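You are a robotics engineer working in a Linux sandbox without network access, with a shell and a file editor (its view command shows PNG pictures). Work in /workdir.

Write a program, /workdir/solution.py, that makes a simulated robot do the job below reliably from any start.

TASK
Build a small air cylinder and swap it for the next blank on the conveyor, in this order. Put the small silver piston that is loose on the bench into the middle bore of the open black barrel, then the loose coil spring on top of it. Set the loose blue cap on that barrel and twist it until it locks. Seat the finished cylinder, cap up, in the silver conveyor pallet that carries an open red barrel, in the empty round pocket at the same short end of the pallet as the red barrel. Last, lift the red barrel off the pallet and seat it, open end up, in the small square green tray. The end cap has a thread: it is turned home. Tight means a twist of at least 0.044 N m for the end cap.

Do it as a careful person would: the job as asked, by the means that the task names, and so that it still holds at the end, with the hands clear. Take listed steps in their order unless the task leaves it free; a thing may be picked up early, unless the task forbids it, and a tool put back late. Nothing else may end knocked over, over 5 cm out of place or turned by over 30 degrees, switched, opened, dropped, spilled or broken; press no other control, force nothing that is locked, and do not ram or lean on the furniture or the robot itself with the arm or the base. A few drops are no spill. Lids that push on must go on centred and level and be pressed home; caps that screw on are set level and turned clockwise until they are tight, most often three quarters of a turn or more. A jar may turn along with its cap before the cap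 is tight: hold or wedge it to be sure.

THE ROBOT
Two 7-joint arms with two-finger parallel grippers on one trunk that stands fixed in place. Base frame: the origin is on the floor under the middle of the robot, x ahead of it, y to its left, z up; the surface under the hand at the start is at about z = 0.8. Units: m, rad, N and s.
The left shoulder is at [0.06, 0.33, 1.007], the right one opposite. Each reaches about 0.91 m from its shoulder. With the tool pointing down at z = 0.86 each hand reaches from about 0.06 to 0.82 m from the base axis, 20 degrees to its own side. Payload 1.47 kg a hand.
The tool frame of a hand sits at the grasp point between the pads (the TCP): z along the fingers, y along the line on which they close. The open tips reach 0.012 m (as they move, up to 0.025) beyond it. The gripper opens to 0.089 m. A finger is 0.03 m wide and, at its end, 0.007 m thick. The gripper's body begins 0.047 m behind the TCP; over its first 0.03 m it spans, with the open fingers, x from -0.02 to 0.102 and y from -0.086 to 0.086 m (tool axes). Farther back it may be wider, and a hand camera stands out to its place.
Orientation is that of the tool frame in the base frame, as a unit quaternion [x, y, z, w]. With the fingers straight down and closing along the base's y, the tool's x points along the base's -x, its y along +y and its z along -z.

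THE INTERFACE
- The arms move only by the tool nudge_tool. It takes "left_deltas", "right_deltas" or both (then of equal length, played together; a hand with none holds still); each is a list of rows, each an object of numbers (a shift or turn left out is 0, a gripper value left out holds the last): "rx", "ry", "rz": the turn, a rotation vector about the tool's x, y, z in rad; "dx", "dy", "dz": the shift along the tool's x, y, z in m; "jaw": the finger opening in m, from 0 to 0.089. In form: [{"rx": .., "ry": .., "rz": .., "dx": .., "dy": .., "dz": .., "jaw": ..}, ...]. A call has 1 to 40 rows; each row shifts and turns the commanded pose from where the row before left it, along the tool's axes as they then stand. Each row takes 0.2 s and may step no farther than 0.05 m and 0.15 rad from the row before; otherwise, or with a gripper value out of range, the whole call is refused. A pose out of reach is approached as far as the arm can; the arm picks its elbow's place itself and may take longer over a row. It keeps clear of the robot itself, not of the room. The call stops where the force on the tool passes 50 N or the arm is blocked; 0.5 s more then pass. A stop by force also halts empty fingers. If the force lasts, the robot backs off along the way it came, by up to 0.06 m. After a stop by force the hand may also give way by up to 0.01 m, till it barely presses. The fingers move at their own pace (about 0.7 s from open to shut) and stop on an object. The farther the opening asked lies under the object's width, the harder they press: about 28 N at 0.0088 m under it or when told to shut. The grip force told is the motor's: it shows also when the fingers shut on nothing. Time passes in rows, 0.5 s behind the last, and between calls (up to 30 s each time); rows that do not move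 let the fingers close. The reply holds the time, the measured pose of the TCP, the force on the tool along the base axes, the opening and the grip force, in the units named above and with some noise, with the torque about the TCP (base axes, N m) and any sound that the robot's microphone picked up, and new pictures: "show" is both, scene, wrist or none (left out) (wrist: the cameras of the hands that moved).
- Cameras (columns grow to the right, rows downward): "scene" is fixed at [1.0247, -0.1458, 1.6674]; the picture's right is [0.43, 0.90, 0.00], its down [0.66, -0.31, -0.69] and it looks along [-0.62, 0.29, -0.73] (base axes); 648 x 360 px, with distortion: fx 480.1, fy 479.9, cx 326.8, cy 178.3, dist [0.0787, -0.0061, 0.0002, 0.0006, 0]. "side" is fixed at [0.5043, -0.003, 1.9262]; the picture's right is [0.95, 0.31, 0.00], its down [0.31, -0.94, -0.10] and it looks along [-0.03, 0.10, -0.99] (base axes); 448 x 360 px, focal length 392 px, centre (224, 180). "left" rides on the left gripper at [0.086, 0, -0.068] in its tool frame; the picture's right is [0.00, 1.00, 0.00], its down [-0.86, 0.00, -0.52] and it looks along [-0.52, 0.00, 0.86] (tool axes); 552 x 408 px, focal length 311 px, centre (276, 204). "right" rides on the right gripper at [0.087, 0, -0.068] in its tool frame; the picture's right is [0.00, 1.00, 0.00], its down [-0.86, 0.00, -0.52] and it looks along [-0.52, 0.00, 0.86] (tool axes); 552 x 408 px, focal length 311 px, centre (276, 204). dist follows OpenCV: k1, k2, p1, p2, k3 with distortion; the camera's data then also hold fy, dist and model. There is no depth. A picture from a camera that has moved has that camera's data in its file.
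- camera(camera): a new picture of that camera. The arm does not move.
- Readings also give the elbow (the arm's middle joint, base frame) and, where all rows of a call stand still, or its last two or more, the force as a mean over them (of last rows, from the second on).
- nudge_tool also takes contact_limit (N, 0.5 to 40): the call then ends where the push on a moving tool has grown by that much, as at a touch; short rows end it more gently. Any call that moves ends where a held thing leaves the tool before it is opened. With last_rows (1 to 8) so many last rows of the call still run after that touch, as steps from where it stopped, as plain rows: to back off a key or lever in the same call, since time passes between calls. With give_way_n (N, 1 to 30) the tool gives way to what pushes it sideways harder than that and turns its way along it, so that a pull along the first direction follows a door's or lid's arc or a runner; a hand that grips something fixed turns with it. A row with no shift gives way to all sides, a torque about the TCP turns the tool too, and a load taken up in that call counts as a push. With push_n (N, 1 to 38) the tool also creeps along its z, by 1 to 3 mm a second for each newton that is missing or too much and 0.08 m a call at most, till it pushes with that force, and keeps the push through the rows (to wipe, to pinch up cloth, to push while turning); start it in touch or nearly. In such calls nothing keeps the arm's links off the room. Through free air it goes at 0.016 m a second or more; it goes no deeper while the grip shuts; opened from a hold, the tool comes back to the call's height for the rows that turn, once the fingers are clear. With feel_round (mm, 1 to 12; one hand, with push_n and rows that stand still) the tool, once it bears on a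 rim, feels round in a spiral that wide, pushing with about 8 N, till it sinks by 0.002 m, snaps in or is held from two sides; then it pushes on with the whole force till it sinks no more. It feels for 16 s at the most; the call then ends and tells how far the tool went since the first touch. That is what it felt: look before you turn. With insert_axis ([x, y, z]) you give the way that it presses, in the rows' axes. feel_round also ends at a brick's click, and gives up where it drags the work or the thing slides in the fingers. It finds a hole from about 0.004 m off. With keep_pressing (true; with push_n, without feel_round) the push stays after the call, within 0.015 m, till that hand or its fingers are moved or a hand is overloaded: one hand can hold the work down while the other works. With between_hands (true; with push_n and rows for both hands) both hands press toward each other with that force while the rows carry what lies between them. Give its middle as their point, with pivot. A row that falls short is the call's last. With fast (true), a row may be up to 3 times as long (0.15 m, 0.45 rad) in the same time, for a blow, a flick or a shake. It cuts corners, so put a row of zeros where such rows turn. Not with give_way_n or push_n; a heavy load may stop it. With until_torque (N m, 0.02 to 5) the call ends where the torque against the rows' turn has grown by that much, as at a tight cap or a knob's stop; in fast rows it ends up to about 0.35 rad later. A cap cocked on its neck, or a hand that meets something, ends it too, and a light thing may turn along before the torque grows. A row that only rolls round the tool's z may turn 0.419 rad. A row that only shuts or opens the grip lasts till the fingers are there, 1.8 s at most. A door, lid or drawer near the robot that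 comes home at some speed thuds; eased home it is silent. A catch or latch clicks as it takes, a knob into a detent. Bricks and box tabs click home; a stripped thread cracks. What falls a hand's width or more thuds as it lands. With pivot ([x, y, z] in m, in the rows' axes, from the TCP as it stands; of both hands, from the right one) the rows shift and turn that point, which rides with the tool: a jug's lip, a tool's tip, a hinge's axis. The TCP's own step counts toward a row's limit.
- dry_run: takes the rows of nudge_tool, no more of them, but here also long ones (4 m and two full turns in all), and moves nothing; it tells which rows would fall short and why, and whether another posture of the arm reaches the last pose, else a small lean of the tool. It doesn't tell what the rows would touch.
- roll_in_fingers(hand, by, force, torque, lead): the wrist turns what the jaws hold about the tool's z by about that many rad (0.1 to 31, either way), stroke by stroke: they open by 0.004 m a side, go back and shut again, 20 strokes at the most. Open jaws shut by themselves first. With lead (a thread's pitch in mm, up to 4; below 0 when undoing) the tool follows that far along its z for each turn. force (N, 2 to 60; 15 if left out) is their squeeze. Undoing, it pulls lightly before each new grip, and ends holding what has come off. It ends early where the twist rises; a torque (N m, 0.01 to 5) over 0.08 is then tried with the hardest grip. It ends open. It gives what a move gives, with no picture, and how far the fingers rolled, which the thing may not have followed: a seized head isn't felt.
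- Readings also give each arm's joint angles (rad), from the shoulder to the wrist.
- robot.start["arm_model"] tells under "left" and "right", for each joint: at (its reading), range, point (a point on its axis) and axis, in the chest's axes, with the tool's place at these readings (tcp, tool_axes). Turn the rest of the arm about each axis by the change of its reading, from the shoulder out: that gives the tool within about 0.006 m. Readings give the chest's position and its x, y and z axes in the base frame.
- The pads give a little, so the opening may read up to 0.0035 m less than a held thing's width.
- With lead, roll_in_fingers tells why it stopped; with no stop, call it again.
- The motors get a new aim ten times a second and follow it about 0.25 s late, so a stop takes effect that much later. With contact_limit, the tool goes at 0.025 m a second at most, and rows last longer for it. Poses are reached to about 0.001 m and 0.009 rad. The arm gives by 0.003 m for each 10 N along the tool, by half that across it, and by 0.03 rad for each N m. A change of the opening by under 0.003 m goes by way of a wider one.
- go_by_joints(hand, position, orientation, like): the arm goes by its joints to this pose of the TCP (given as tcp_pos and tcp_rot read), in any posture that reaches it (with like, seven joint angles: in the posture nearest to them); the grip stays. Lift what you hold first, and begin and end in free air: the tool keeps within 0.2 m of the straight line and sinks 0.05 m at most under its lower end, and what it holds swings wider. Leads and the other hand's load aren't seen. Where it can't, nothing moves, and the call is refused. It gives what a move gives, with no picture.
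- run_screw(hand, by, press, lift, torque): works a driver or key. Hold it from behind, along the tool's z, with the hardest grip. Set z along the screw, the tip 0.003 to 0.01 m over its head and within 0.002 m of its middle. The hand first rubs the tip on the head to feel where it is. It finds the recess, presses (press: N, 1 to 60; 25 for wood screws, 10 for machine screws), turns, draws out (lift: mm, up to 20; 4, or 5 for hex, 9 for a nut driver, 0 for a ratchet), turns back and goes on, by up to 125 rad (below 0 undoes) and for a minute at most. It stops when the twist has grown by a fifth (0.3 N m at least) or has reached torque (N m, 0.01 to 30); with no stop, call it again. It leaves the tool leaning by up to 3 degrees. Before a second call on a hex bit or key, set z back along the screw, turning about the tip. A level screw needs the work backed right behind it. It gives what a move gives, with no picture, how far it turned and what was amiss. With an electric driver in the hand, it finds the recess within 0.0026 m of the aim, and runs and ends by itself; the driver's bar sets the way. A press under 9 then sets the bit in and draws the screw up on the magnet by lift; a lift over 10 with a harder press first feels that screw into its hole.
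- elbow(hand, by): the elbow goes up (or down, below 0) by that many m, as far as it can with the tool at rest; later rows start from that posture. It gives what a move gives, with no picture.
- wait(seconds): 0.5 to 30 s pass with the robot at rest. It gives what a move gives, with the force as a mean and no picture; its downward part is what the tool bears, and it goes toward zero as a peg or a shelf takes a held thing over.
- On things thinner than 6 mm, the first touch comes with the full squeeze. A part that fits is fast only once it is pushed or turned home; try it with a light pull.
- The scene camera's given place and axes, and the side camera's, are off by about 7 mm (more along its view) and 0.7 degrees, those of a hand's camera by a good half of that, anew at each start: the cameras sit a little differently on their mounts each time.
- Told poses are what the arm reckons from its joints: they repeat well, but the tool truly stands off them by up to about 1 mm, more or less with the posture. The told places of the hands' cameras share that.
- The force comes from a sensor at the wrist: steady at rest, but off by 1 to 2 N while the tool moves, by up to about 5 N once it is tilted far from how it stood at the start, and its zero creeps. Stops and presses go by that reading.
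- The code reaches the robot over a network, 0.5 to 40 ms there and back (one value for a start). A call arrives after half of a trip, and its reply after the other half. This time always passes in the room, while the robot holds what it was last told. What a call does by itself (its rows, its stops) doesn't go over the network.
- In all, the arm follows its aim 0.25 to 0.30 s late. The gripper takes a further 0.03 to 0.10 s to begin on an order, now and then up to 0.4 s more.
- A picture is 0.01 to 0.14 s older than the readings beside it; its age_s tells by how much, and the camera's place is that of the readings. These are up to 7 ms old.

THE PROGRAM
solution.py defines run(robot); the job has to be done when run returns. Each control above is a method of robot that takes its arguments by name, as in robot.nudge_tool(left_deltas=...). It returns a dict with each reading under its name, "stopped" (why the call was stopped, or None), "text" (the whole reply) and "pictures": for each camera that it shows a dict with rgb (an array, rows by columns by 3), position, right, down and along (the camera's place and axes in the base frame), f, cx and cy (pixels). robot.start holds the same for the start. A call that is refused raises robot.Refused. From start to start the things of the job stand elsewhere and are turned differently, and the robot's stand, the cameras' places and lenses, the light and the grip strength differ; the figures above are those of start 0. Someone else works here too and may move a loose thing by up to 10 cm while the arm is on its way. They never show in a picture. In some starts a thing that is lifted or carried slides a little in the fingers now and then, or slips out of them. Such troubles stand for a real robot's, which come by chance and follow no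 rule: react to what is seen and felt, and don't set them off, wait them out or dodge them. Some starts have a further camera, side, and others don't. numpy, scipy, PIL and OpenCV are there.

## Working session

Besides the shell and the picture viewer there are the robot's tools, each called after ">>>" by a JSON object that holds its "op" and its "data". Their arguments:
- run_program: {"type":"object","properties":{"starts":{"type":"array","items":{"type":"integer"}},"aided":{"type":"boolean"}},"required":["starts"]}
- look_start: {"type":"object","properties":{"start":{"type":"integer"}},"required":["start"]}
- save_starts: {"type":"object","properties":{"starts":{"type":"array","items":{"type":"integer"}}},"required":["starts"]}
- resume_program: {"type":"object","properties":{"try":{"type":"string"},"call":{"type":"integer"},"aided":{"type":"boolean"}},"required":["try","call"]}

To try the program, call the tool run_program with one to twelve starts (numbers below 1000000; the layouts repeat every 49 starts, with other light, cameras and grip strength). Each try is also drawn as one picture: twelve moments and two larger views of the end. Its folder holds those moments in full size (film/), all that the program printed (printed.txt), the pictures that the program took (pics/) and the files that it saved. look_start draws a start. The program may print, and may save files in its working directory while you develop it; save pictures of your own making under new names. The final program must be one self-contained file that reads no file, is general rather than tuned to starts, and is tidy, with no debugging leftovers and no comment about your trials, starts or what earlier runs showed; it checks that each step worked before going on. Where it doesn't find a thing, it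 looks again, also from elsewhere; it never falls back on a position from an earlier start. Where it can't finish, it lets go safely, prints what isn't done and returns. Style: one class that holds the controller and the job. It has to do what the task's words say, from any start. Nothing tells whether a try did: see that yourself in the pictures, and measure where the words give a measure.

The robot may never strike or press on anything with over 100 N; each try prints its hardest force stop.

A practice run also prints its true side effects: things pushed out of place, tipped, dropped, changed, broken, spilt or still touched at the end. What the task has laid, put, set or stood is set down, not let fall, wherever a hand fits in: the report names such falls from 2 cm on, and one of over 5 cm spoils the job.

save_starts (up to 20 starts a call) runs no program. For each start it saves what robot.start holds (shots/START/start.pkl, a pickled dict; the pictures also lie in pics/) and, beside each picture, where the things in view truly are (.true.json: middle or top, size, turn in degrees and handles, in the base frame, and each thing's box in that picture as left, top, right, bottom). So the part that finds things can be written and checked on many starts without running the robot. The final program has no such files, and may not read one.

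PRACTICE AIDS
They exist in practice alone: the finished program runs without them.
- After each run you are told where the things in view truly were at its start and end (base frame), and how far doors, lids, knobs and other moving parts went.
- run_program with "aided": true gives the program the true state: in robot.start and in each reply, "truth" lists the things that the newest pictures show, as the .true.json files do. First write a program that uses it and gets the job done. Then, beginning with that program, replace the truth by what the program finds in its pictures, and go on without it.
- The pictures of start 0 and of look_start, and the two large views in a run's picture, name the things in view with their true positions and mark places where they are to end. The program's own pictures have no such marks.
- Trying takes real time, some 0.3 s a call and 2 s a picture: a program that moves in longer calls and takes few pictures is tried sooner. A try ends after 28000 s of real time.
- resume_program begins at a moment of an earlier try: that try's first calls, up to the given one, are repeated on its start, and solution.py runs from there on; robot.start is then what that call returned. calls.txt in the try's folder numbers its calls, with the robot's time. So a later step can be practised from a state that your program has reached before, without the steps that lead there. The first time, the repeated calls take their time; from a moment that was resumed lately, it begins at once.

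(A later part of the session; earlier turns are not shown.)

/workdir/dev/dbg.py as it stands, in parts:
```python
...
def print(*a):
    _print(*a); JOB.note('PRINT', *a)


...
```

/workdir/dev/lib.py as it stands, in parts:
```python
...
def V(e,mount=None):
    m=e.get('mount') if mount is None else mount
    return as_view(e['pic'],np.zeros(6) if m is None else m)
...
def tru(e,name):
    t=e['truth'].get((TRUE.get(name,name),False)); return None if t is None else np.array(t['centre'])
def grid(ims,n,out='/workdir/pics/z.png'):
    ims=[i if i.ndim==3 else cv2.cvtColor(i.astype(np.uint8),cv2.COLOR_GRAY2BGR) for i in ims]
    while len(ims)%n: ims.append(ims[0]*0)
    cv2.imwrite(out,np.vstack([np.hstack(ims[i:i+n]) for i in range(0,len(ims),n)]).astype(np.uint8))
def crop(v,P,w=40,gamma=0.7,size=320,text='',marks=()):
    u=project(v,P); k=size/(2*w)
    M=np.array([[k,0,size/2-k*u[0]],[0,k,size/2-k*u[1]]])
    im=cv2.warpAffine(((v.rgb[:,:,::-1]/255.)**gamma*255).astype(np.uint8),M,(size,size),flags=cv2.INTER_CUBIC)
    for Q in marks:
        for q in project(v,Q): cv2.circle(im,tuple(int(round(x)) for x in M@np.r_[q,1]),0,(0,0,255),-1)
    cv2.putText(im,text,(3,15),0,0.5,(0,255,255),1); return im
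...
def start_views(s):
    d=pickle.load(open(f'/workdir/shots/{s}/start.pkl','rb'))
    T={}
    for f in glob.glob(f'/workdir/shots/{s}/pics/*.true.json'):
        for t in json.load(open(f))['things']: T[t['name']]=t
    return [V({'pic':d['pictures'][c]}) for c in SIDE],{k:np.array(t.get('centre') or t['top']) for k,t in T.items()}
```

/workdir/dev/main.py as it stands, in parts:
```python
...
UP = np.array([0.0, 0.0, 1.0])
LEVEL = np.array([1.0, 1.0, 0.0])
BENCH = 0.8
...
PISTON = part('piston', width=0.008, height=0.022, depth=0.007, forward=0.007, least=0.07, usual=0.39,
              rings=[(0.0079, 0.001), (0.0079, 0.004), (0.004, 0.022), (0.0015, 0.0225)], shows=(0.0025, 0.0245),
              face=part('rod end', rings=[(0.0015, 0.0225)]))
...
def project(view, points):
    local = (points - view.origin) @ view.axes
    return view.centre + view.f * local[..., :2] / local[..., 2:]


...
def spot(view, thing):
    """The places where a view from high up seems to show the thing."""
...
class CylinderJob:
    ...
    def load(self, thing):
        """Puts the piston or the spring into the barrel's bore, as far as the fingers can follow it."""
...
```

```bash
cd /workdir; cat dev/dbg.py dev/lib.py dev/brief.py dev/edit.py dev/e10.py dev/e11.py; ls runs | tail -40
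```

```text
import pickle, sys
np.set_printoptions(precision=4, suppress=True, linewidth=200)
TRUE = {'piston': 'small piston', 'spring': 'coil spring', 'cap': 'end cap', 'black barrel': 'narrow-bore barrel',
        'cylinder': 'narrow-bore barrel', 'red barrel': 'wide-bore barrel', 'tray': 'green sample tray', 'pocket': 'pallet 07 front left pocket'}
FITS = []
_fit, _fit_mount, _print, _clutter = fit, fit_mount, print, clutter


def fit(views, thing, *a, **k):
    r = _fit(views, thing, *a, **k); FITS.append((thing.name, round(float(r[1]), 2))); return r


def fit_mount(*a):
    r = _fit_mount(*a); JOB.note('mount', (r[0] * 1000).round(1), r[1], r[2]); return r


def print(*a):
    _print(*a); JOB.note('PRINT', *a)


def mm(v):
    return (np.array(v) * 1000).round(1)


class Dbg(CylinderJob):
    def __init__(self, robot):
        self.out = open('say.txt', 'w'); self.log = []; self.truth = {}; self.calls = 0
        super().__init__(robot)
        self.learn(robot.start)

    def learn(self, r):
        for t in r.get('truth', []) or []:
            self.truth[(t['name'], 'top' in t)] = t

    def note(self, *a):
        _print('%6.1f' % self.reading['time_s'], *[np.round(x, 4) if isinstance(x, (float, np.ndarray)) else x for x in a], file=self.out, flush=True)

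    def state(self, tag):
        r, h = self.reading, self.hand
        self.note(tag, 'call', self.calls, h, r[h + '_tcp_pos'], 'F', r[h + '_ft_force'], 'jaw', r[h + '_opening'], r[h + '_grasp_force'], (r['stopped'] or '')[:130])

    def nudge(self, rows, **o):
        self.calls += 1
        try:
            return super().nudge(rows, **o)
        finally:
            extra = [l for l in self.reading['text'].split('\n') if l and not l.startswith(('left', 'right', 'time', 'chest', 'stopped'))]
            st = self.reading['stopped']
            if (st and 'changed by as much' not in st and 'torque grew' not in st) or extra:
                self.state('STOP' if st else 'msg')
                if extra: self.note('   ', extra)

    def look(self):
        self.calls += 1
        r = self.robot.camera(camera=self.hand); self.learn(r)
        pic = r['pictures'][self.hand]
        f, names = sys._getframe(1), []
        while f and f.f_code.co_name != 'complete':
            if f.f_code.co_name not in names + ['look_at', '<listcomp>', '<genexpr>', '<lambda>', 'find']: names.append(f.f_code.co_name)
            f = f.f_back
        tag = '<'.join(names[:3])
        self.log.append(dict(tag=tag, call=self.calls, hand=self.hand, pic={k: v for k, v in pic.items() if k != 'rgb'}, truth=dict(self.truth), mount=self.mount.get(self.hand), pose=self.pose(),
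                             held=self.held and (self.held.thing.name, self.held.point.copy()), jaw=self.reading[self.hand + '_opening']))
        t = self.held and self.truth.get((TRUE[self.held.thing.name], False))
        if t:
            at, now = self.pose()
            t = mm(now.T @ (np.array(t['centre']) - self.held_base() - self.held.thing.height / 2 * UP)), t['tilt']
        self.note('look', len(self.log) - 1, tag, 'call', self.calls, *(('slid', *t) if t else ()))
        self.view = as_view(pic, self.mount.get(self.hand, np.zeros(6)))
        return self.view

    def off(self, thing, p):
        t = self.truth.get((TRUE[thing.name], False)) or self.truth.get((TRUE[thing.name], True))
        return ('off', mm((p - np.array(t.get('centre') or t['top']))[:2]), 'tilt', t.get('tilt')) if t else ()

    def search(self, thing):
        p = super().search(thing); self.note('   found', thing.name, p, *self.off(thing, p)); return p

    def overview(self, place, swing=60):
        self.note('   overview of', place, swing); return super().overview(place, swing)

    def locate(self, thing, swing=0):
        self.find(thing); FITS.clear(); p = None
        try:
            p = super().locate(thing, swing); return p
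        finally:
            self.note('   located', thing.name, p, FITS[:2], *(self.off(thing, p) if p is not None else ()))

    def seen_shift(self):
        r = super().seen_shift(); self.note('   in hand', mm(r), FITS[-1][1]); return r

    def roomiest(self, place, width, swings):
        r = super().roomiest(place, width, swings)
        if r != swings[0]: self.note('   roomiest', r, [round(clutter(self.view, place, width, self.stance(place, s)), 2) for s in swings])
        return r

    def centre(self, place, axes):
        n = self.calls; super().centre(place, axes); self.note('   centred in', self.calls - n, mm((self.held_base() - place)[:2]))

    def lower(self, distance, force, step=0.001):
        r = super().lower(distance, force, step)
        if self.held and (r or step == 0.001): self.note('   PECK', self.held.thing.name, r, 'z', mm(self.held_base()[2] - BENCH), 'F', self.reading[self.hand + '_ft_force'], 'call', self.calls)
        return r

    def touch_top(self, *a):
        r = super().touch_top(*a); self.note('   top', r * 1000); return r

    def twist(self, *a):
        r = super().twist(*a); self.note('   twist', np.degrees(r), self.pose()[0], self.reading[self.hand + '_moment']); return r

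    def in_bore(self, thing):
        r = super().in_bore(thing); b = self.places[BARREL.name]
        self.note('   in bore', r, glint(self.view, b, *thing.shows) - glint(self.view, b, 0.0105, 0.023)); return r

    def pick(self, thing):
        super().pick(thing); self.state('PICKED ' + thing.name)

    def complete(self, step):
        self.note('STEP', 'call', self.calls, self.hand); return super().complete(step)

    def save(self):
        pickle.dump(self.log, open('log.pkl', 'wb'))


def run(robot):
    global JOB
    JOB = Dbg(robot)
    try:
        JOB.run()
    except Exception:
        import traceback; JOB.note(traceback.format_exc())
    finally:
        JOB.save()
import pickle,sys,glob,json,warnings,time
exec(open('/workdir/dev/main.py').read())
np.set_printoptions(precision=2,suppress=True,linewidth=200)
TRUE = {'piston': 'small piston', 'spring': 'coil spring', 'cap': 'end cap', 'black barrel': 'narrow-bore barrel',
        'cylinder': 'narrow-bore barrel', 'red barrel': 'wide-bore barrel', 'tray': 'green sample tray', 'pocket': 'pallet 07 front left pocket'}
def V(e,mount=None):
    m=e.get('mount') if mount is None else mount
    return as_view(e['pic'],np.zeros(6) if m is None else m)
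def load(run):
    d=sorted(glob.glob(f'/workdir/runs/*{run}'))[-1]; L=pickle.load(open(d+'/log.pkl','rb'))
    fs=[f for f in sorted(glob.glob(d+'/pics/*.png'),key=lambda f:int(f.split('/')[-1].split('_')[0])) if '/000_' not in f]
    for e,f in zip(L,fs[-len(L):]):
        if 'rgb' not in e['pic']: e['pic']['rgb']=cv2.imread(f)[:,:,::-1].copy()
    return L
def tru(e,name):
    t=e['truth'].get((TRUE.get(name,name),False)); return None if t is None else np.array(t['centre'])
def grid(ims,n,out='/workdir/pics/z.png'):
    ims=[i if i.ndim==3 else cv2.cvtColor(i.astype(np.uint8),cv2.COLOR_GRAY2BGR) for i in ims]
    while len(ims)%n: ims.append(ims[0]*0)
    cv2.imwrite(out,np.vstack([np.hstack(ims[i:i+n]) for i in range(0,len(ims),n)]).astype(np.uint8))
def crop(v,P,w=40,gamma=0.7,size=320,text='',marks=()):
    u=project(v,P); k=size/(2*w)
    M=np.array([[k,0,size/2-k*u[0]],[0,k,size/2-k*u[1]]])
    im=cv2.warpAffine(((v.rgb[:,:,::-1]/255.)**gamma*255).astype(np.uint8),M,(size,size),flags=cv2.INTER_CUBIC)
    for Q in marks:
        for q in project(v,Q): cv2.circle(im,tuple(int(round(x)) for x in M@np.r_[q,1]),0,(0,0,255),-1)
    cv2.putText(im,text,(3,15),0,0.5,(0,255,255),1); return im
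def circ(c,r,z,n=40):
    a=np.linspace(0,2*np.pi,n,endpoint=False); return c+np.c_[r*np.cos(a),r*np.sin(a),0*a+z]
def start_views(s):
    d=pickle.load(open(f'/workdir/shots/{s}/start.pkl','rb'))
    T={}
    for f in glob.glob(f'/workdir/shots/{s}/pics/*.true.json'):
        for t in json.load(open(f))['things']: T[t['name']]=t
    return [V({'pic':d['pictures'][c]}) for c in SIDE],{k:np.array(t.get('centre') or t['top']) for k,t in T.items()}
"""one-paragraph digest of runs: python dev/brief.py 019"""
import sys,glob,re
for d in sorted(glob.glob(f'/workdir/runs/{sys.argv[1]}*'),key=lambda d:(d.split('/')[-1][:3],int(d.split('start')[-1]))):
    T=open(d+'/say.txt').read().split('\n'); out=[]; pecks={}; low=[]
    for l in T:
        if 'PECK' in l: w=l.split('PECK ')[1].split(); pecks.setdefault(w[0],[]).append(re.search(r' z (\S+)',l).group(1))
        if 'PRINT' in l or 'STOP' in l or 'msg' in l or "['" in l or 'Error' in l: out.append(l.strip()[:230])
        if 'slid' in l and 'look' in l:
            v=[float(x) for x in re.search(r'slid \[(.*?)\] (\d+)',l).group(1).split()]; t=int(l.split()[-1])
            if abs(v[0])>3 or abs(v[1])>2 or abs(v[2]-(2.7 if 'seat' in l and v[2]>1.8 else 0))>1.6 or t>2: out.append(l.strip())
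        if 'twist' in l: pecks.setdefault('twist',[]).append(l.split()[2][:4])
        if 'in bore' in l: pecks.setdefault('bore',[]).append(l.split()[-1][:4])
        if 'mount' in l: pecks.setdefault('mount',[]).append(l.split()[-1][:4])
        if 'located' in l and 'None' not in l.split('[(')[0]:
            n,s=max(re.findall(r"\('([a-z ]+)', ([\d.-]+)\)",l),key=lambda x:float(x[1]))
            if float(s)<(0.36 if n in('piston','spring') else 0.72): low.append(f'{n} {s}')
    print(d.split('/')[-1],sum(' look ' in l for l in T),'pics',' '.join(f"{k}:{','.join(v)}" for k,v in pecks.items()),'LOW',low)
    for l in out[:int(sys.argv[2]) if len(sys.argv)>2 else 8]:
        if 'job is done' not in l: print('     ',l)
    if 'job is done' not in ''.join(T): print('      ***** FAILED')
import sys
def edit(pairs, path='/workdir/dev/main.py'):
    s=open(path).read()
    for a,b in pairs:
        if isinstance(a,tuple):
            assert s.count(a[0])==1,(s.count(a[0]),a[0]); i=s.index(a[0]); j=s.index(a[1],i+1); s=s[:i]+b+s[j:]
        else:
            assert s.count(a)==1,(s.count(a),a); s=s.replace(a,b)
    open(path,'w').write(s)


class Exp(Dbg):
    def nudge(self, rows, **o):
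        return super().nudge(rows, **o)

    def run(self):
        PISTON.depth, PISTON.forward, SPRING.depth, CAP.depth = 0.0172, 0.0, 0.0145, 0.0068
        self.use('right'); self.calibrate(BARREL)
        for thing in (PISTON, SPRING, CAP, PISTON, CAP, SPRING, PISTON):
            try:
                t = self.truth.get((TRUE[thing.name], False))
                if t and t['tilt'] > 20: continue
                if t: self.places[thing.name] = np.r_[t['centre'][:2], BENCH]
                self.pick(thing)
                for k in range(2):
                    self.look_at(self.places[BARREL.name], self.stance(self.places[BARREL.name], 20 * k), 0.09, slant=0.25)
                self.put_down()
            except RuntimeError as e:
                print('Trouble', e); self.goal[self.hand] = self.pose()
                self.overview(self.pose()[0] * LEVEL + BENCH * UP)
                self.note('LIES', self.truth.get((TRUE[thing.name], False)))


def run(robot):
    global JOB
    JOB = Exp(robot)
    try:
        JOB.run()
    except Exception:
        import traceback; JOB.note(traceback.format_exc())
    finally:
        JOB.save()
JAW = 0.0123
def run(robot):
    out=open('say.txt','w'); S={'dx':0.0}
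    def st(tag,r):
        print(tag,r['time_s'],r['right_tcp_pos'],r['right_ft_force'],r['right_opening'],r['right_grasp_force'],r['stopped'],[l for l in r['text'].split('\n') if not l.startswith(('left','right','time','chest','stopped'))],[(t['centre'],t['tilt']) for t in r.get('truth',[]) if 'coil' in t['name']],file=out,flush=True)
    st('grip',robot.nudge_tool(right_deltas=[{'jaw':JAW}]+[S]*3))
    st('lift',robot.nudge_tool(right_deltas=[{'dz':-0.01}]*3,show='both'))
    for i in range(3):
        st('wait',robot.nudge_tool(right_deltas=[S],show='both'))
011_start3
012_start1
012_start4
012_start6
013_start25
014_start1
015_start1
015_start25
016_start1
016_start25
017_start16
017_start2
018_start16
018_start2
019_start0
019_start1
019_start3
019_start4
019_start5
019_start6
019_start7
019_start8
020_start6
021_start10
021_start11
021_start12
021_start13
021_start14
021_start15
021_start17
021_start4
021_start8
021_start9
022_start11
022_start14
022_start17
022_start4
022_start8
023_start8
024_start8
```

View /workdir/start0/pics/000_scene.png

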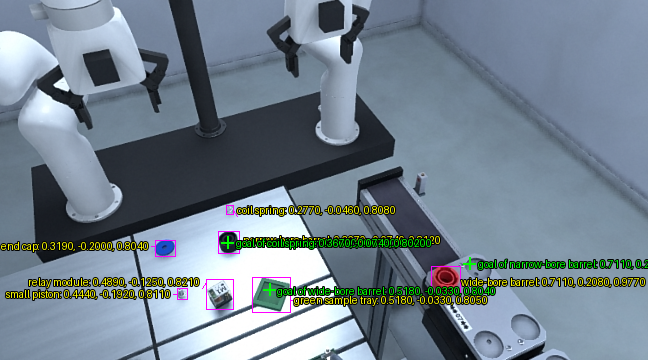

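```bash
cd /workdir; cp dev/main.py solution.py; ls runs/021_start4 runs/021_start4/film | head -40; python dev/brief.py 021 6
```

```text
runs/021_start4:
calls.txt
film
film.png
log.pkl
pics
printed.txt
say.txt
solution.py

runs/021_start4/film:
00_0s.png
01_21s.png
02_48s.png
03_71s.png
04_94s.png
05_117s.png
06_150s.png
07_188s.png
08_234s.png
09_297s.png
10_371s.png
11_441s.png
021_start4 115 pics mount:0.86 bore:-0.4,-0.4,-0.4,-0.4,-0.4,-0.4,-0.4,-0.5 LOW ['piston 0.32']
      29.9 PRINT Trouble: that is the spring, not the piston.
      56.5 STOP call 40 right [0.3843, -0.2081, 0.8939] F [0.5, -0.3, 0.4] jaw 0.0 22.7 stopped in row 9 (right hand): the held thing left the tool; the commanded pose is now the measured one
      56.5 PRINT Trouble: the piston slipped out of the fingers.
      91.4 PRINT Trouble: the piston is not where it was seen.
      112.8 PRINT Trouble: the piston is not where it was seen.
      173.2 PRINT Trouble: that is the spring, not the piston.
      ***** FAILED
021_start8 119 pics mount:0.92 piston:24.2,24.5,25.9,2.8,24.8 bore:-0.4,-0.4,-0.4,-0.4,-0.4,-0.5 LOW ['piston 0.26', 'piston 0.31', 'piston 0.33']
      28.1 PRINT Trouble: that is the spring, not the piston.
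      49.8 PRINT Trouble: the piston slipped out of the fingers.
      50.8 STOP call 39 right [0.312, -0.0299, 0.8782] F [-0.2, -0.2, 0.7] jaw 0.0 23.1 stopped in row 2 (right hand): the held thing left the tool; the commanded pose is now the measured one
      50.8 PRINT Trouble: the hand was stopped on its way.
      90.6 look 20 locate<insert<load call 71 slid [-0.4  0.1  1.8] 0
      99.5 look 21 locate<insert<load call 80 slid [-1.5 -0.3  2.9] 0
      ***** FAILED
021_start9 50 pics mount:0.91,0.93 piston:9.7 bore:1.30,0.87 spring:22.8,22.4,14.6 cap:21.6 twist:47.3,1.86 cylinder:165.3 red:3.4 LOW ['piston 0.32']
021_start10 264 pics mount:0.93,0.92 LOW []
      41.9 PRINT Trouble: that is the spring, not the piston.
      84.0 PRINT Trouble: a pose is out of reach.
      327.6 PRINT Trouble: the piston is nowhere to be seen.
      552.7 PRINT Trouble: the piston is nowhere to be seen.
      596.7 PRINT Trouble: the piston is not where it was seen.
      626.9 PRINT Trouble: the piston is not where it was seen.
      ***** FAILED
021_start11 89 pics mount:0.92 piston:22.9,10.1 bore:1.26,0.97 spring:22.9,24.1,14.4 LOW ['piston 0.31']
      39.9 PRINT Trouble: the piston is not where it was seen.
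      168.5 PRINT Trouble: the cap slipped out of the fingers.
      169.2 STOP call 134 right [0.4649, -0.2507, 0.8789] F [0.4, 0.2, 0.2] jaw 0.0289 0.0 stopped in row 1 (right hand): the held thing left the tool; the commanded pose is now the measured one
      169.2 PRINT Trouble: the hand was stopped on its way.
      200.2 PRINT Trouble: the cap is not where it was seen.
      229.3 PRINT Trouble: the cap is not where it was seen.
      ***** FAILED
021_start12 46 pics mount:0.93,0.95 piston:10.7 bore:1.26,0.87 spring:15.6 cap:24.4,24.3,21.4 twist:45.8,0.48 cylinder:165.5 red:3.5 LOW ['tray 0.62']
021_start13 44 pics mount:0.90,0.98 piston:9.5 bore:1.23,0.91 spring:15.6 cap:21.5 twist:47.8,2.77 cylinder:166.5 red:8.4,5.0 LOW []
      254.8 look 40 locate<insert<seat call 173 slid [-0.4 -0.3 -0.4] 4
      269.5 look 41 locate<insert<seat call 185 slid [-0.6 -0.2 -0.6] 4
021_start14 39 pics mount:0.92 bore:-0.4,-0.4,-0.4,-0.4,-0.4,-0.4,-0.4,-0.4 LOW []
      27.9 PRINT Trouble: that is the spring, not the piston.
      52.5 STOP call 40 right [0.4335, -0.173, 0.8951] F [0.1, 0.5, -0.4] jaw 0.0 22.7 stopped in row 9 (right hand): the held thing left the tool; the commanded pose is now the measured one
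      52.5 PRINT Trouble: the piston slipped out of the fingers.
      83.4 PRINT Trouble: the piston is not where it was seen.
      125.0 PRINT Trouble: a pose is out of reach.
      140.6 PRINT Trouble: a pose is out of reach.
      ***** FAILED
021_start15 65 pics mount:0.92,0.96 piston:9.6 bore:1.29,0.84 spring:15.9 cap:24.9,25.1,25.0,22.0 twist:48.0,1.81 cylinder:175.1,8.0,174.9,174.7,178.2,9.0,165.0 red:13.4,13.6,13.5,13.3,13.9,13.9,13.8,13.6,9.5,2.9,5.9 LOW []
      27.8 PRINT Trouble: that is the spring, not the piston.
      243.4 look 39 locate<insert<seat call 178 slid [-3.  -0.6  4.6] 3
      262.3 PRINT Trouble: the cylinder did not go into the pocket.
      291.0 look 42 locate<insert<seat call 210 slid [-3.9 -0.9  3.7] 0
      305.4 look 43 locate<insert<seat call 223 slid [-6.  -0.5  5.2] 2
      324.4 PRINT Trouble: the cylinder did not go into the pocket.
021_start17 49 pics mount:0.93 piston:9.4 bore:1.22,0.17,1.01 spring:14.8 cap:24.6,24.2,24.0,24.7,24.6,26.0,26.0,26.4,26.2,26.6 LOW ['piston 0.31']
      38.8 PRINT Trouble: that is the spring, not the piston.
      114.5 STOP call 78 right [0.4304, -0.1822, 0.8896] F [-0.5, 1.7, -0.1] jaw 0.0049 0.2 stopped in row 8 (right hand): the held thing left the tool; the commanded pose is now the measured one
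      114.5 PRINT Trouble: the spring slipped out of the fingers.
      244.2 look 40 locate<insert<set_cap call 183 slid [0.  0.1 1.7] 0
      280.5 look 43 locate<insert<set_cap call 217 slid [-1.6 -0.   1.9] 0
      303.9 STOP call 238 right [0.3241, 0.0003, 0.8791] F [0.2, -0.4, 0.1] jaw 0.0287 0.0 stopped in row 6 (right hand): the held thing left the tool; the commanded pose is now the measured one
      ***** FAILED
```

```bash
cd /workdir; cat runs/021_start9/say.txt | cut -c1-200 | head -150
```

```text
   0.0 STEP call 0 None
   0.0    overview of [0.3136 0.0126 0.8   ] 60
   7.5 look 0 overview<search<use_hand_for call 3
   7.5    found black barrel [0.3199 0.0183 0.8   ] off [-0.1  1.3] tilt 0
   7.5    overview of [0.3641 0.1604 0.8   ] 60
  10.0 look 1 overview<search<use_hand_for call 5
  10.0    overview of [ 0.3131 -0.2841  0.8   ] 60
  13.4 look 2 overview<search<use_hand_for call 7
  13.4    found piston [ 0.3181 -0.2749  0.8   ] off [-0.9  0.1] tilt 0
  25.2 look 3 calibrate<take_for<load call 11
  26.8 look 4 calibrate<take_for<load call 13
  29.4 look 5 calibrate<take_for<load call 15
  32.0 look 6 calibrate<take_for<load call 17
  33.6 look 7 calibrate<take_for<load call 19
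  33.6 mount [ 3.8  0.4  7.2 -3.7  5.1  3.6] [0.3193 0.0167 0.8   ] 0.919
  36.5 look 8 locate<pick<take_for call 21
  39.5 look 9 locate<pick<take_for call 23
  40.9 look 10 locate<pick<take_for call 25
  40.9    located piston [ 0.3183 -0.2751  0.8   ] [('piston', 0.32), ('spring', 0.21)] off [-0.7 -0.1] tilt 0
  48.1 PICKED piston call 30 right [0.3221, -0.2805, 0.8704] F [-0.3, -0.1, 0.1] jaw 0.008 27.4 
  52.3 look 11 locate<insert<load call 33 slid [-0.7  0.2 -0.5] 1
  52.3    located black barrel [0.3195 0.0167 0.8   ] [('black barrel', 0.95)] off [-0.5 -0.3] tilt 0
  52.3    in hand [-0.1 -0.3 -0. ] 0.91
  57.1    centred in 1 [-0.   0.1]
  61.4    PECK piston True z 9.7 F [-0.3, 0.1, 0.9] call 38
  65.5 look 12 locate<in_bore<load call 42
  65.5    located black barrel [0.3194 0.0176 0.8   ] [('black barrel', 0.98)] off [-0.6 -0.4] tilt 0
  65.5    in bore True 1.3061
  65.5 STEP call 42 right
  65.5    overview of [0.5078 0.0785 0.8   ] 60
  71.1 look 13 overview<search<use_hand_for call 46
  71.1    overview of [0.4135 0.1588 0.8   ] 150
  74.3 look 14 overview<search<use_hand_for call 48
  74.3    overview of [0.3168 0.1328 0.8   ] 150
  77.3 look 15 overview<search<use_hand_for call 51
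  77.3    overview of [0.35 0.   0.8 ] 60
  80.5 look 16 overview<search<use_hand_for call 53
  80.5    overview of [ 0.4624 -0.1794  0.8   ] 60
  83.9 look 17 overview<search<use_hand_for call 56
  83.9    overview of [ 0.4688 -0.2539  0.8   ] 150
  87.7 look 18 overview<search<use_hand_for call 58
  87.7    found spring [ 0.4666 -0.2516  0.8   ] off [-1.4  0.4] tilt 0
  91.0 look 19 locate<pick<take_for call 61
  94.0 look 20 locate<pick<take_for call 63
  95.4 look 21 locate<pick<take_for call 65
  95.4    located spring [ 0.4671 -0.252   0.8   ] [('piston', 0.24), ('spring', 0.42)] off [-0.9 -0. ] tilt 0
  95.4    roomiest 90 [0.09, 0.13, 0.1, 0.04, 0.04, 0.04]
 104.5 PICKED spring call 70 right [0.4676, -0.2507, 0.8658] F [-0.2, -0.1, 0.1] jaw 0.0152 26.4 
 109.6 look 22 locate<insert<load call 73 slid [ 0.1 -0.2  0.4] 0
 109.6    located black barrel [0.3196 0.0178 0.8   ] [('black barrel', 0.96)] off [-0.4 -0.2] tilt 0
 109.6    in hand [ 0. -0. -0.] 0.48
 114.5    centred in 1 [-0.1 -0.1]
 116.4    PECK spring True z 22.8 F [0.0, -0.1, 0.6] call 78
 119.3 look 23 locate<insert<load call 82 slid [ 0.7  0.6 -0.2] 1
 119.3    located black barrel [0.3193 0.0179 0.8   ] [('black barrel', 0.94)] off [-0.7 -0.1] tilt 0
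 119.3    in hand [ 0.  0. -0.] 0.53
 123.0    centred in 0 [-0.2  0. ]
 124.6    PECK spring True z 22.4 F [0.0, 0.1, 0.6] call 86
 127.5 look 24 locate<insert<load call 90 slid [ 0.8 -0.5  0.1] 2
 127.5    located black barrel [0.3193 0.018  0.8   ] [('black barrel', 0.98)] off [-0.7 -0. ] tilt 0
 127.5    in hand [ 0. -0. -0.] 0.54
 133.6    centred in 2 [-0.1 -0. ]
 136.9    PECK spring True z 14.6 F [-0.3, 0.1, 0.9] call 96
 141.0 look 25 locate<in_bore<load call 100
 141.0    located black barrel [0.3192 0.0175 0.8   ] [('black barrel', 0.99)] off [ 0.2 -0.5] tilt 0
 141.0    in bore True 0.878
 141.0 STEP call 100 right
 141.0    overview of [ 0.4678 -0.2003  0.8   ] 60
 145.4 look 26 overview<search<use_hand_for call 103
 145.4    found cap [ 0.4685 -0.2     0.8   ] off [-0.5  0. ] tilt 0
 148.7 look 27 locate<pick<take_for call 106
 148.7    located cap [ 0.4683 -0.2003  0.8   ] [('cap', 1.0)] off [-0.7 -0.3] tilt 0
 153.6    top 0.2364
 159.9 PICKED cap call 114 right [0.4676, -0.2002, 0.8582] F [-0.3, 0.1, 0.1] jaw 0.0396 27.4 
 163.7 look 28 locate<set_cap call 117 slid [-0.6  0.3 -0.2] 0
 163.7    located black barrel [0.3189 0.0174 0.8   ] [('black barrel', 0.95)] off [-0.1 -0.6] tilt 0
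 165.4 look 29 locate<insert<set_cap call 119 slid [-0.5  0.5 -0.2] 0
 165.4    located black barrel [0.3189 0.0175 0.8   ] [('black barrel', 0.95)] off [-0.1 -0.5] tilt 0
 165.4    in hand [ 0.4 -0.2 -0. ] 0.83
 171.4    centred in 2 [0.1 0.1]
 173.4    PECK cap True z 21.6 F [-0.1, 0.1, 0.5] call 125
 176.1 STEP call 127 right
 177.5 look 30 locate<tighten call 129
 177.5    located cylinder [0.3198 0.0173 0.8   ] [('cylinder', 1.0)] off [-0.2 -0.7] tilt 0
 182.9    top 0.4364
 190.4    twist 47.3621 [0.3216 0.0215 0.8542] [-0.04, -0.06, 0.01]
 192.6    twist 1.8693 [0.322  0.0244 0.854 ] [-0.02, -0.02, 0.01]
 194.3 STEP call 135 right
 194.3    overview of [0.7199 0.2148 0.9584] 60
 206.1 look 31 overview<search<use_hand_for call 140
 206.1    found red barrel [0.7114 0.2087 0.9658] off [0.4 0.7] tilt 0
 211.5 look 32 calibrate<seat_cylinder call 144
 213.1 look 33 calibrate<seat_cylinder call 146
 215.7 look 34 calibrate<seat_cylinder call 148
 218.3 look 35 calibrate<seat_cylinder call 150
 219.9 look 36 calibrate<seat_cylinder call 152
 219.9 mount [ 1.4 -2.5  4.  -2.9 -6.7  0.6] [0.3215 0.0241 0.8   ] 0.9361
 225.9 look 37 locate<search_pocket<seat_cylinder call 156
 227.3 look 38 locate<search_pocket<seat_cylinder call 158
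 227.3    located red barrel [0.7103 0.2072 0.9645] [('red barrel', 0.98)] off [-0.7 -0.8] tilt 0
 228.9 look 39 search_pocket<seat_cylinder call 160
 234.9 look 40 locate<pick<seat_cylinder call 164
 234.9    located cylinder [0.3214 0.0244 0.8   ] [('cylinder', 1.0)] off [-0.6 -0.6] tilt 0
 242.5 PICKED cylinder call 169 left [0.3171, 0.0295, 0.8673] F [0.0, -0.3, -0.5] jaw 0.04 27.5 
 250.2 look 41 locate<insert<seat call 173 slid [-0.1 -0.5  2. ] 0
 250.2    located pocket [0.7101 0.2739 0.9645] [('pocket', 0.89)] off [-0.9 -0.1] tilt None
 250.2    in hand [0.1 0.3 0. ] 0.9
 255.2    centred in 1 [ 0.1 -0.2]
 258.6    PECK cylinder True z 165.3 F [0.3, 0.2, 0.7] call 178
 263.2 look 42 locate<seat<seat_cylinder call 183
 264.6 look 43 locate<seat<seat_cylinder call 185
 264.6    located cylinder [0.7096 0.2734 0.9645] [('cylinder', 0.99)] off [-0.4 -0.6] tilt 0
 264.6 STEP call 185 left
 264.6    overview of [ 0.5633 -0.0654  0.8   ] 60
 271.2 look 44 overview<search<use_hand_for call 187
 271.2    found tray [ 0.5656 -0.0604  0.8   ] off [-0.4  0.6] tilt 0
 277.0 look 45 locate<pick<take_for call 189
 278.4 look 46 locate<pick<take_for call 191
 278.4    located red barrel [0.7101 0.2073 0.9645] [('red barrel', 0.93)] off [-0.9 -0.7] tilt 0
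 285.7 PICKED red barrel call 196 left [0.7031, 0.209, 1.0326] F [0.2, 0.2, -0.5] jaw 0.0396 28.1 
 291.8 look 47 locate<insert<seat call 200 slid [ 1.3  0.5 -0.3] 0
 291.8    located tray [ 0.5646 -0.0613  0.8   ] [('tray', 0.97)] off [-1.4 -0.3] tilt 0
 291.8    in hand [0.4 0.6 0.2] 0.96
 295.9    centred in 0 [-0.1  0. ]
 299.3    PECK red barrel True z 3.4 F [0.2, -0.4, 0.2] call 204
 303.2 look 48 locate<seat<seat_blank call 208
 304.6 look 49 locate<seat<seat_blank call 210
 304.6    located red barrel [ 0.5641 -0.0611  0.8037] [('red barrel', 0.93)] off [-0.9 -0.1] tilt 0
 304.6 STEP call 210 left
 310.6 PRINT The job is done.
```

```bash
cd /workdir; for s in 4 8 11 14 17; do echo == $s; grep -E "PICKED|STOP|PRINT|LIES|slid|PECK" runs/022_start$s/say.txt | sed -E 's/look [0-9]+ [a-z_<]+ call [0-9]+//; s/F \[[^]]*\]//; s/call [0-9]+//' | cut -c1-170; done
```

```text
== 4
  30.0 PRINT Trouble the piston is not where it was seen
  31.4 LIES {'name': 'small piston', 'centre': [0.292, -0.252, 0.811], 'size': [0.016, 0.016, 0.022], 'yaw': 142.0, 'tilt': 0, 'foot_top_z': [0.8, 0.822]}
  49.6 PICKED spring  right [0.3193, -0.3091, 0.8573]  jaw 0.0151 27.9 
  53.4 look 14 run<<module><_run_code  slid [-0.3 -1.2  0.6] 1
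  55.0 look 15 run<<module><_run_code  slid [-0.7 -0.2  0.7] 0
  63.2    PECK spring True z -0.2  
  80.0 PICKED cap  right [0.3477, -0.1991, 0.8553]  jaw 0.04 27.9 
  83.3 look 17 run<<module><_run_code  slid [-0.  -0.4  1.1] 0
  85.0 look 18 run<<module><_run_code  slid [ 0.  -0.5  1. ] 0
  92.5    PECK cap True z 0.1  
 114.2 PICKED piston  right [0.2929, -0.2502, 0.8605]  jaw 0.0076 27.7 
 119.1 look 22 run<<module><_run_code  slid [-0.1 -1.2  0.6] 0
 121.9 look 23 run<<module><_run_code  slid [-0.8 -1.3 -0.1] 1
 130.4    PECK piston True z -0.3  
 149.8 PICKED cap  right [0.3482, -0.1977, 0.8551]  jaw 0.04 25.6 
 153.2 look 25 run<<module><_run_code  slid [ 0.3 -0.7  1.2] 0
 154.8 look 26 run<<module><_run_code  slid [-0.1 -0.4  0.5] 0
 162.4    PECK cap True z 0.2  
 182.2 PICKED spring  right [0.3212, -0.3078, 0.8575]  jaw 0.0151 25.9 
 186.2 look 30 run<<module><_run_code  slid [-1.1  0.3 -0.2] 0
 187.8 look 31 run<<module><_run_code  slid [ 0.  -0.3 -0.3] 0
 190.3 STOP  right [0.3371, -0.3007, 0.8773]  jaw 0.0047 0.0 stopped in row 9 (right hand): the held thing left the tool; the commanded pose is now the measured one
 190.3 PRINT Trouble the spring slipped out of the fingers
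 193.3 LIES {'name': 'coil spring', 'centre': [0.466, -0.44, 0.808], 'size': [0.015, 0.015, 0.016], 'yaw': -95.0, 'tilt': 90, 'foot_top_z': [0.799, 0.817]}
 214.1 PICKED piston  right [0.2936, -0.2506, 0.8606]  jaw 0.0076 27.9 
 218.9 look 36 run<<module><_run_code  slid [-0.6 -1.   0.1] 0
 220.5 look 37 run<<module><_run_code  slid [-1.2 -0.9  0.6] 0
 223.8 STOP  right [0.3073, -0.249, 0.8814]  jaw 0.0 23.0 stopped in row 13 (right hand): the held thing left the tool; the commanded pose is now the measured one
 223.8 PRINT Trouble the piston slipped out of the fingers
 229.6 LIES {'name': 'small piston', 'centre': [0.365, -0.224, 0.806], 'size': [0.016, 0.016, 0.022], 'yaw': -145.0, 'tilt': 102, 'foot_top_z': [0.793, 0.819]}
== 8
  33.7 PICKED piston  right [0.3069, -0.0258, 0.8606]  jaw 0.008 28.0 
  37.4 look 9 run<<module><_run_code  slid [ 0.4  0.4 -0.6] 0
  39.2 look 10 run<<module><_run_code  slid [ 0.5 -0.3 -0.5] 0
  47.2    PECK piston True z -0.1  
  66.5 PICKED spring  right [0.3693, -0.075, 0.857]  jaw 0.0151 27.1 
  69.6 look 14 run<<module><_run_code  slid [-0.1 -0.1 -0.1] 0
  71.2 look 15 run<<module><_run_code  slid [ 0.   0.6 -0.1] 0
  78.3    PECK spring True z -0.4  
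  96.6 PICKED cap  right [0.4755, -0.2001, 0.8553]  jaw 0.0396 26.9 
  98.7 look 17 run<<module><_run_code  slid [ 0.4 -0.2 -0.3] 0
 100.3 look 18 run<<module><_run_code  slid [ 0.6 -0.3 -0.1] 0
 106.5    PECK cap True z 0.3  
 126.1 PICKED piston  right [0.3068, -0.0253, 0.8595]  jaw 0.008 27.9 
 129.8 look 22 run<<module><_run_code  slid [ 1.3  0.1 -0.1] 0
 131.4 look 23 run<<module><_run_code  slid [0.7 0.2 0.3] 0
 139.2    PECK piston True z 0.5  
 156.6 PICKED cap  right [0.4749, -0.2005, 0.8556]  jaw 0.0393 27.6 
 158.7 look 25 run<<module><_run_code  slid [-0.1 -0.   0.5] 0
 160.3 look 26 run<<module><_run_code  slid [ 1.  -0.3  0.5] 0
 166.6    PECK cap True z 0.0  
 184.9 PRINT Trouble the spring slipped out of the fingers
 187.8 LIES {'name': 'coil spring', 'centre': [0.079, -0.096, 0.748], 'size': [0.015, 0.015, 0.016], 'yaw': -143.0, 'tilt': 179, 'foot_top_z': [0.74, 0.756]}
 204.9 PICKED piston  right [0.3046, -0.0207, 0.8592]  jaw 0.0077 28.0 
 208.6 look 34 run<<module><_run_code  slid [0.7 0.4 2.3] 0
 210.2 look 35 run<<module><_run_code  slid [0.7 0.  2.1] 0
 217.9    PECK piston True z 2.7  
== 11
  33.3 PICKED piston  right [0.4233, -0.0335, 0.8595]  jaw 0.0081 21.2 
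  36.4 look 9 run<<module><_run_code  slid [ 0.7  0.2 -0.2] 0
  38.0 look 10 run<<module><_run_code  slid [0.4 0.4 0.9] 0
  45.3    PECK piston True z 0.2  
  66.0 PICKED spring  right [0.4269, -0.3495, 0.8569]  jaw 0.0151 21.8 
  69.1 look 14 run<<module><_run_code  slid [ 0.8  0.7 -0.4] 0
  70.7 look 15 run<<module><_run_code  slid [ 0.8  0.3 -0.2] 0
  78.3    PECK spring True z 0.0  
  95.4 PICKED cap  right [0.4645, -0.2511, 0.855]  jaw 0.0395 19.4 
  98.1 look 17 run<<module><_run_code  slid [ 0.3  0.  -0.2] 0
  99.7 look 18 run<<module><_run_code  slid [ 1.   0.  -0.4] 0
 106.9    PECK cap True z -0.3  
 125.3 PICKED piston  right [0.424, -0.0332, 0.8593]  jaw 0.0081 22.1 
 128.4 look 22 run<<module><_run_code  slid [ 0.5  0.1 -0.2] 0
 130.1 look 23 run<<module><_run_code  slid [ 0.3  0.  -0.4] 0
 137.4    PECK piston True z -0.0  
 154.9 PICKED cap  right [0.4637, -0.2514, 0.8547]  jaw 0.0393 21.6 
 158.8 look 25 run<<module><_run_code  slid [ 0.4  0.4 -0.3] 0
 160.4 look 26 run<<module><_run_code  slid [0.1 0.3 0. ] 0
 167.5    PECK cap True z 0.1  
 186.8 PICKED spring  right [0.4265, -0.3493, 0.8566]  jaw 0.0151 21.8 
 189.9 look 30 run<<module><_run_code  slid [1.2 0.5 0. ] 1
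 191.5 look 31 run<<module><_run_code  slid [ 0.6  0.6 -0.2] 0
 198.9    PECK spring True z -0.1  
 218.2 PICKED piston  right [0.4238, -0.0332, 0.8596]  jaw 0.0081 21.5 
 221.3 look 35 run<<module><_run_code  slid [ 0.4 -0.1  0.1] 0
 223.1 look 36 run<<module><_run_code  slid [0.7 0.6 0.3] 0
 230.5    PECK piston True z -0.2  
== 14
  37.1 PRINT Trouble the piston is not where it was seen
  38.5 LIES {'name': 'small piston', 'centre': [0.489, -0.296, 0.811], 'size': [0.016, 0.016, 0.022], 'yaw': 94.0, 'tilt': 0, 'foot_top_z': [0.8, 0.822]}
  56.0 PICKED spring  right [0.3314, -0.2862, 0.8562]  jaw 0.0151 27.7 
  59.1 look 14 run<<module><_run_code  slid [ 0.4 -0.3 -0.3] 0
  60.7 look 15 run<<module><_run_code  slid [ 0.5 -0.5 -0.3] 0
  67.7    PECK spring True z -0.2  
  84.8 PICKED cap  right [0.3338, -0.2001, 0.8553]  jaw 0.0401 28.2 
  87.5 look 17 run<<module><_run_code  slid [ 0.9 -0.3  0.1] 0
  89.1 look 18 run<<module><_run_code  slid [ 0.6 -0.1  0.4] 0
  95.8    PECK cap True z 0.1  
 116.1 PICKED piston  right [0.4889, -0.2966, 0.8596]  jaw 0.0079 27.5 
 119.0 look 22 run<<module><_run_code  slid [ 0.2 -0.7  0.6] 0
 120.6 look 23 run<<module><_run_code  slid [ 0.4  0.3 -0.1] 0
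 127.9    PECK piston True z 0.2  
 144.6 PICKED cap  right [0.3339, -0.1997, 0.8553]  jaw 0.0401 25.7 
 147.5 PRINT Trouble the cap slipped out of the fingers
 148.2 STOP  right [0.4361, -0.1707, 0.8927]  jaw 0.0293 0.0 stopped in row 2 (right hand): the held thing left the tool; the commanded pose is now the measured one
== 17
  33.1 PICKED piston  right [0.2587, -0.13, 0.8599]  jaw 0.008 20.3 
  36.2 look 9 run<<module><_run_code  slid [ 1.2  0.1 -0.5] 3
  37.8 look 10 run<<module><_run_code  slid [ 1.3  0.3 -0.9] 3
  44.9    PECK piston True z 0.1  
  64.5 PICKED spring  right [0.4866, -0.314, 0.8566]  jaw 0.015 19.0 
  69.0 look 14 run<<module><_run_code  slid [ 1.1  0.4 -0. ] 0
  70.6 look 15 run<<module><_run_code  slid [ 0.8 -0.5  0.3] 0
  79.1    PECK spring True z 0.0  
  96.2 PICKED cap  right [0.4312, -0.1719, 0.8544]  jaw 0.0399 20.1 
  99.7 look 17 run<<module><_run_code  slid [0.8 0.5 0. ] 0
 101.3 look 18 run<<module><_run_code  slid [ 0.9  0.2 -0.4] 0
 109.0    PECK cap True z -0.5  
 127.1 PICKED piston  right [0.2586, -0.1288, 0.86]  jaw 0.008 20.1 
 130.2 look 22 run<<module><_run_code  slid [1.3 0.3 0.2] 0
 131.8 look 23 run<<module><_run_code  slid [ 1.1  0.3 -0.8] 0
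 138.9    PECK piston True z 0.0  
 156.2 PICKED cap  right [0.4319, -0.1727, 0.8544]  jaw 0.0399 19.9 
 159.5 look 25 run<<module><_run_code  slid [ 1.   0.4 -0.8] 0
 161.1 look 26 run<<module><_run_code  slid [ 1.  -0.1 -1. ] 0
 168.7    PECK cap True z -0.9  
 189.4 PICKED spring  right [0.4874, -0.3139, 0.8562]  jaw 0.015 20.0 
 195.1 look 30 run<<module><_run_code  slid [ 0.3  0.1 -0.5] 0
 196.7 look 31 run<<module><_run_code  slid [ 0.7 -0.1  0.1] 0
 205.5    PECK spring True z -0.2  
 224.9 PICKED piston  right [0.2589, -0.1279, 0.8598]  jaw 0.008 19.9 
 228.0 look 35 run<<module><_run_code  slid [ 1.  -0.4 -0.2] 1
 229.6 look 36 run<<module><_run_code  slid [ 1.3 -0.2  0.3] 0
 237.0    PECK piston True z -0.0  
```

```bash
cd /workdir; python - <<'E'
import json,glob,collections
c=collections.Counter(); ex={}
for s in range(49):
    T={}
    for f in glob.glob(f'shots/{s}/pics/*.true.json'):
        for t in json.load(open(f))['things']: T[t['name']]=t
    for k,t in T.items(): c[k]+=1; ex[k]=t
for k,n in c.items(): print(n,{a:b for a,b in ex[k].items() if a!='box'})
E
```

```text
49 {'name': 'small piston', 'centre': [0.272, -0.002, 0.811], 'size': [0.016, 0.016, 0.022], 'yaw': -28.0, 'tilt': 0, 'foot_top_z': [0.8, 0.822]}
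49 {'name': 'barrel black', 'top': [0.333, 0.023, 0.802], 'size': [0.017, 0.017], 'yaw': -1.0}
49 {'name': 'coil spring', 'centre': [0.447, 0.066, 0.808], 'size': [0.015, 0.015, 0.016], 'yaw': -173.0, 'tilt': 0, 'foot_top_z': [0.8, 0.816]}
49 {'name': 'narrow-bore barrel', 'centre': [0.333, 0.023, 0.812], 'size': [0.04, 0.04, 0.025], 'yaw': 36.0, 'tilt': 0, 'foot_top_z': [0.8, 0.825]}
49 {'name': 'pallet 07 front left pocket', 'top': [0.711, 0.324, 0.965], 'size': [0.042, 0.042], 'yaw': -90.0}
49 {'name': 'wide-bore barrel', 'centre': [0.711, 0.258, 0.977], 'size': [0.04, 0.04, 0.025], 'yaw': -80.0, 'tilt': 0, 'foot_top_z': [0.965, 0.99]}
49 {'name': 'green sample tray', 'top': [0.545, 0.088, 0.804], 'size': [0.043, 0.043], 'yaw': 30.0}
26 {'name': 'end cap', 'centre': [0.473, -0.15, 0.804], 'size': [0.04, 0.04, 0.008], 'yaw': -90.0, 'tilt': 0, 'foot_top_z': [0.8, 0.808]}
17 {'name': 'relay module', 'centre': [0.469, -0.125, 0.821], 'size': [0.036, 0.028, 0.042], 'yaw': -78.0, 'tilt': 0, 'foot_top_z': [0.8, 0.842]}
4 {'name': 'left data plug front screw', 'centre': [0.515, 0.461, 0.864], 'handles': [[0.515, 0.461, 0.866]], 'moves': 'turns', 'axis': [0.0, 0.0, 1.0], 'pivot': [0.515, 0.461, 0.83], 'now': 0.0, 'shut_open': [0.0, 720.0]}
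4 {'name': 'workpiece pallet', 'centre': [0.407, 0.677, 0.951], 'size': [0.122, 0.178, 0.042], 'yaw': -45.0, 'tilt': 0, 'foot_top_z': [0.93, 0.972]}
4 {'name': 'left data plug', 'centre': [0.532, 0.478, 0.856], 'size': [0.016, 0.046, 0.053], 'yaw': -45.0, 'tilt': 0, 'foot_top_z': [0.83, 0.883]}
1 {'name': 'left data plug back screw', 'centre': [0.549, 0.565, 0.864], 'handles': [[0.549, 0.565, 0.866]], 'moves': 'turns', 'axis': [0.0, 0.0, 1.0], 'pivot': [0.549, 0.565, 0.83], 'now': 0.0, 'shut_open': [0.0, 720.0]}
```

```bash
cd /workdir; head -75 runs/021_start10/say.txt | grep -v " look " | cut -c1-220; python - <<'E'
exec(open('/workdir/dev/lib.py').read())
vs,T=start_views(10)
print({k:v for k,v in T.items()})
L=load('021_start10')
p=T['small piston']*LEVEL+BENCH*UP
ims=[]
for i,v in enumerate(vs+[V(e) for e in L[:30]]):
    if i>=2 and 'overview' not in L[i-2]['tag']: continue
    if i>=2: p=tru(L[i-2],'piston')*LEVEL+BENCH*UP
    f=spot(v,PISTON)
    print(i-2,p,project(v,p),[(l.place[:2].round(3).tolist(),round(float(l.score),2)) for l in f])
    ims.append(crop(v,p,60,size=240,text=str(i-2)))
grid(ims[:15],5)
E
```

```text
   0.0 STEP call 0 None
   0.0    overview of [0.4461 0.0634 0.8   ] 60
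   7.3    found black barrel [0.4376 0.0627 0.8   ] off [-4.4  0.7] tilt 0
   7.3    overview of [0.36   0.2033 0.8   ] 60
   9.8    overview of [ 0.4547 -0.2202  0.8   ] 60
  13.1    found piston [ 0.4492 -0.2185  0.8   ] off [-60.8  -7.5] tilt 0
  34.4 mount [-2.3 -2.9 -0.7  2.   1.8  0.4] [0.4425 0.0612 0.8   ] 0.9357
  41.9    located piston None [('piston', 0.26), ('spring', 0.48)]
  41.9 PRINT Trouble: that is the spring, not the piston.
  43.2    overview of [0.5013 0.1377 0.8   ] 150
  50.0    overview of [0.433  0.1954 0.8   ] 60
  53.8    overview of [0.3501 0.2409 0.8   ] 150
  57.3    overview of [0.35 0.   0.8 ] 60
  60.6    overview of [ 0.4259 -0.0568  0.8   ] 60
  62.4    overview of [0.5713 0.4614 0.8   ] 60
  71.6    overview of [0.6382 0.4983 0.8   ] 150
  76.4    overview of [0.55 0.   0.8 ] 60
  82.5    overview of [ 0.5059 -0.2036  0.8   ] 150
  84.0 PRINT Trouble: a pose is out of reach.
  87.6    overview of [ 0.5059 -0.2036  0.8   ] 150
  92.6    overview of [0.4387 0.3152 0.8   ] 60
  96.0    overview of [0.444  0.2863 0.8   ] 150
  99.5    overview of [0.35 0.   0.8 ] 60
 104.1    overview of [0.2537 0.1333 0.8   ] 150
 109.0    overview of [0.5502 0.232  0.8   ] 60
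 111.6    overview of [0.3384 0.454  0.8   ] 60
 115.5    overview of [0.55 0.   0.8 ] 60
 120.3    overview of [ 0.5063 -0.2042  0.8   ] 150
 123.5    overview of [0.4385 0.3163 0.8   ] 60
 128.2    overview of [0.4069 0.2238 0.8   ] 150
 131.5    overview of [0.35 0.25 0.8 ] 60
 135.1    overview of [0.3251 0.1913 0.8   ] 150
 138.4    overview of [0.4447 0.2876 0.8   ] 150
 140.6    overview of [0.6555 0.1389 0.8   ] 150
 144.3    overview of [0.55 0.25 0.8 ] 60
 147.7    overview of [0.5497 0.2327 0.8   ] 60
 149.2    overview of [0.5598 0.4964 0.8   ] 150
 153.4    overview of [0.3221 0.4561 0.8   ] 60
{'small piston': array([ 0.51, -0.21,  0.81]), 'barrel black': array([0.44, 0.06, 0.8 ]), 'coil spring': array([ 0.45, -0.22,  0.81]), 'narrow-bore barrel': array([0.44, 0.06, 0.81]), 'pallet 07 front left pocket': array([0.71, 0.32, 0.96]), 'wide-bore barrel': array([0.71, 0.26, 0.98]), 'green sample tray': array([0.53, 0.05, 0.81]), 'end cap': array([ 0.43, -0.07,  0.8 ]), 'relay module': array([0.6 , 0.  , 0.82])}
-2 [ 0.51 -0.21  0.8 ] [ 58.63 180.73] [([0.452, -0.217], 0.09), ([0.36, 0.203], 0.13), ([0.571, 0.461], 0.09)]
-1 [ 0.51 -0.21  0.8 ] [211.38 174.85] [([0.455, -0.22], 0.15)]
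0 [ 0.51 -0.21  0.8 ] [ 17.28 107.13] [([0.448, -0.212], 0.1)]
1 [ 0.51 -0.21  0.8 ] [-169.03   31.55] [([0.501, 0.138], 0.08)]
2 [ 0.51 -0.21  0.8 ] [263.53 207.19] [([0.449, -0.219], 0.23)]
11 [ 0.51 -0.21  0.8 ] [349.09 320.79] [([0.453, -0.227], 0.09), ([0.433, 0.195], 0.08)]
12 [ 0.51 -0.21  0.8 ] [-16.81 241.31] [([0.35, 0.241], 0.08), ([0.638, 0.498], 0.08)]
13 [ 0.51 -0.21  0.8 ] [363.72 366.24] [([0.426, -0.057], 0.07)]
14 [ 0.51 -0.21  0.8 ] [158.34 285.35] []
15 [ 0.51 -0.21  0.8 ] [198.04 253.62] [([0.454, -0.223], 0.13)]
16 [ 0.51 -0.21  0.8 ] [ -2169.03 -12180.94] []
17 [ 0.51 -0.21  0.8 ] [941.17 103.32] [([0.338, 0.454], 0.09)]
18 [ 0.51 -0.21  0.8 ] [93.91 34.11] [([0.444, 0.286], 0.1), ([0.506, -0.204], 0.12)]
19 [ 0.51 -0.21  0.8 ] [222.03  57.57] [([0.439, 0.315], 0.13), ([0.452, -0.223], 0.22)]
20 [ 0.51 -0.21  0.8 ] [-428.16 -623.07] []
21 [ 0.51 -0.21  0.8 ] [ 885.07 -382.57] [([-0.007, 0.173], 0.11), ([0.55, 0.232], 0.07)]
22 [ 0.51 -0.21  0.8 ] [ 98.36 237.21] [([0.445, -0.215], 0.11), ([0.254, 0.133], 0.08)]
23 [ 0.51 -0.21  0.8 ] [ -42.61 -575.63] []
24 [ 0.51 -0.21  0.8 ] [-191.54 -433.46] []
25 [ 0.51 -0.21  0.8 ] [-2200.4  -6047.94] []
26 [ 0.51 -0.21  0.8 ] [95.21 33.7 ] [([0.445, 0.288], 0.09), ([0.506, -0.204], 0.13)]
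27 [ 0.51 -0.21  0.8 ] [218.81  58.2 ] [([0.438, 0.316], 0.14), ([0.452, -0.224], 0.22)]
28 [ 0.51 -0.21  0.8 ] [-424.13 -616.63] [([0.407, 0.224], 0.08), ([0.56, 0.496], 0.11)]
29 [ 0.51 -0.21  0.8 ] [ 699.12 -521.91] []
```

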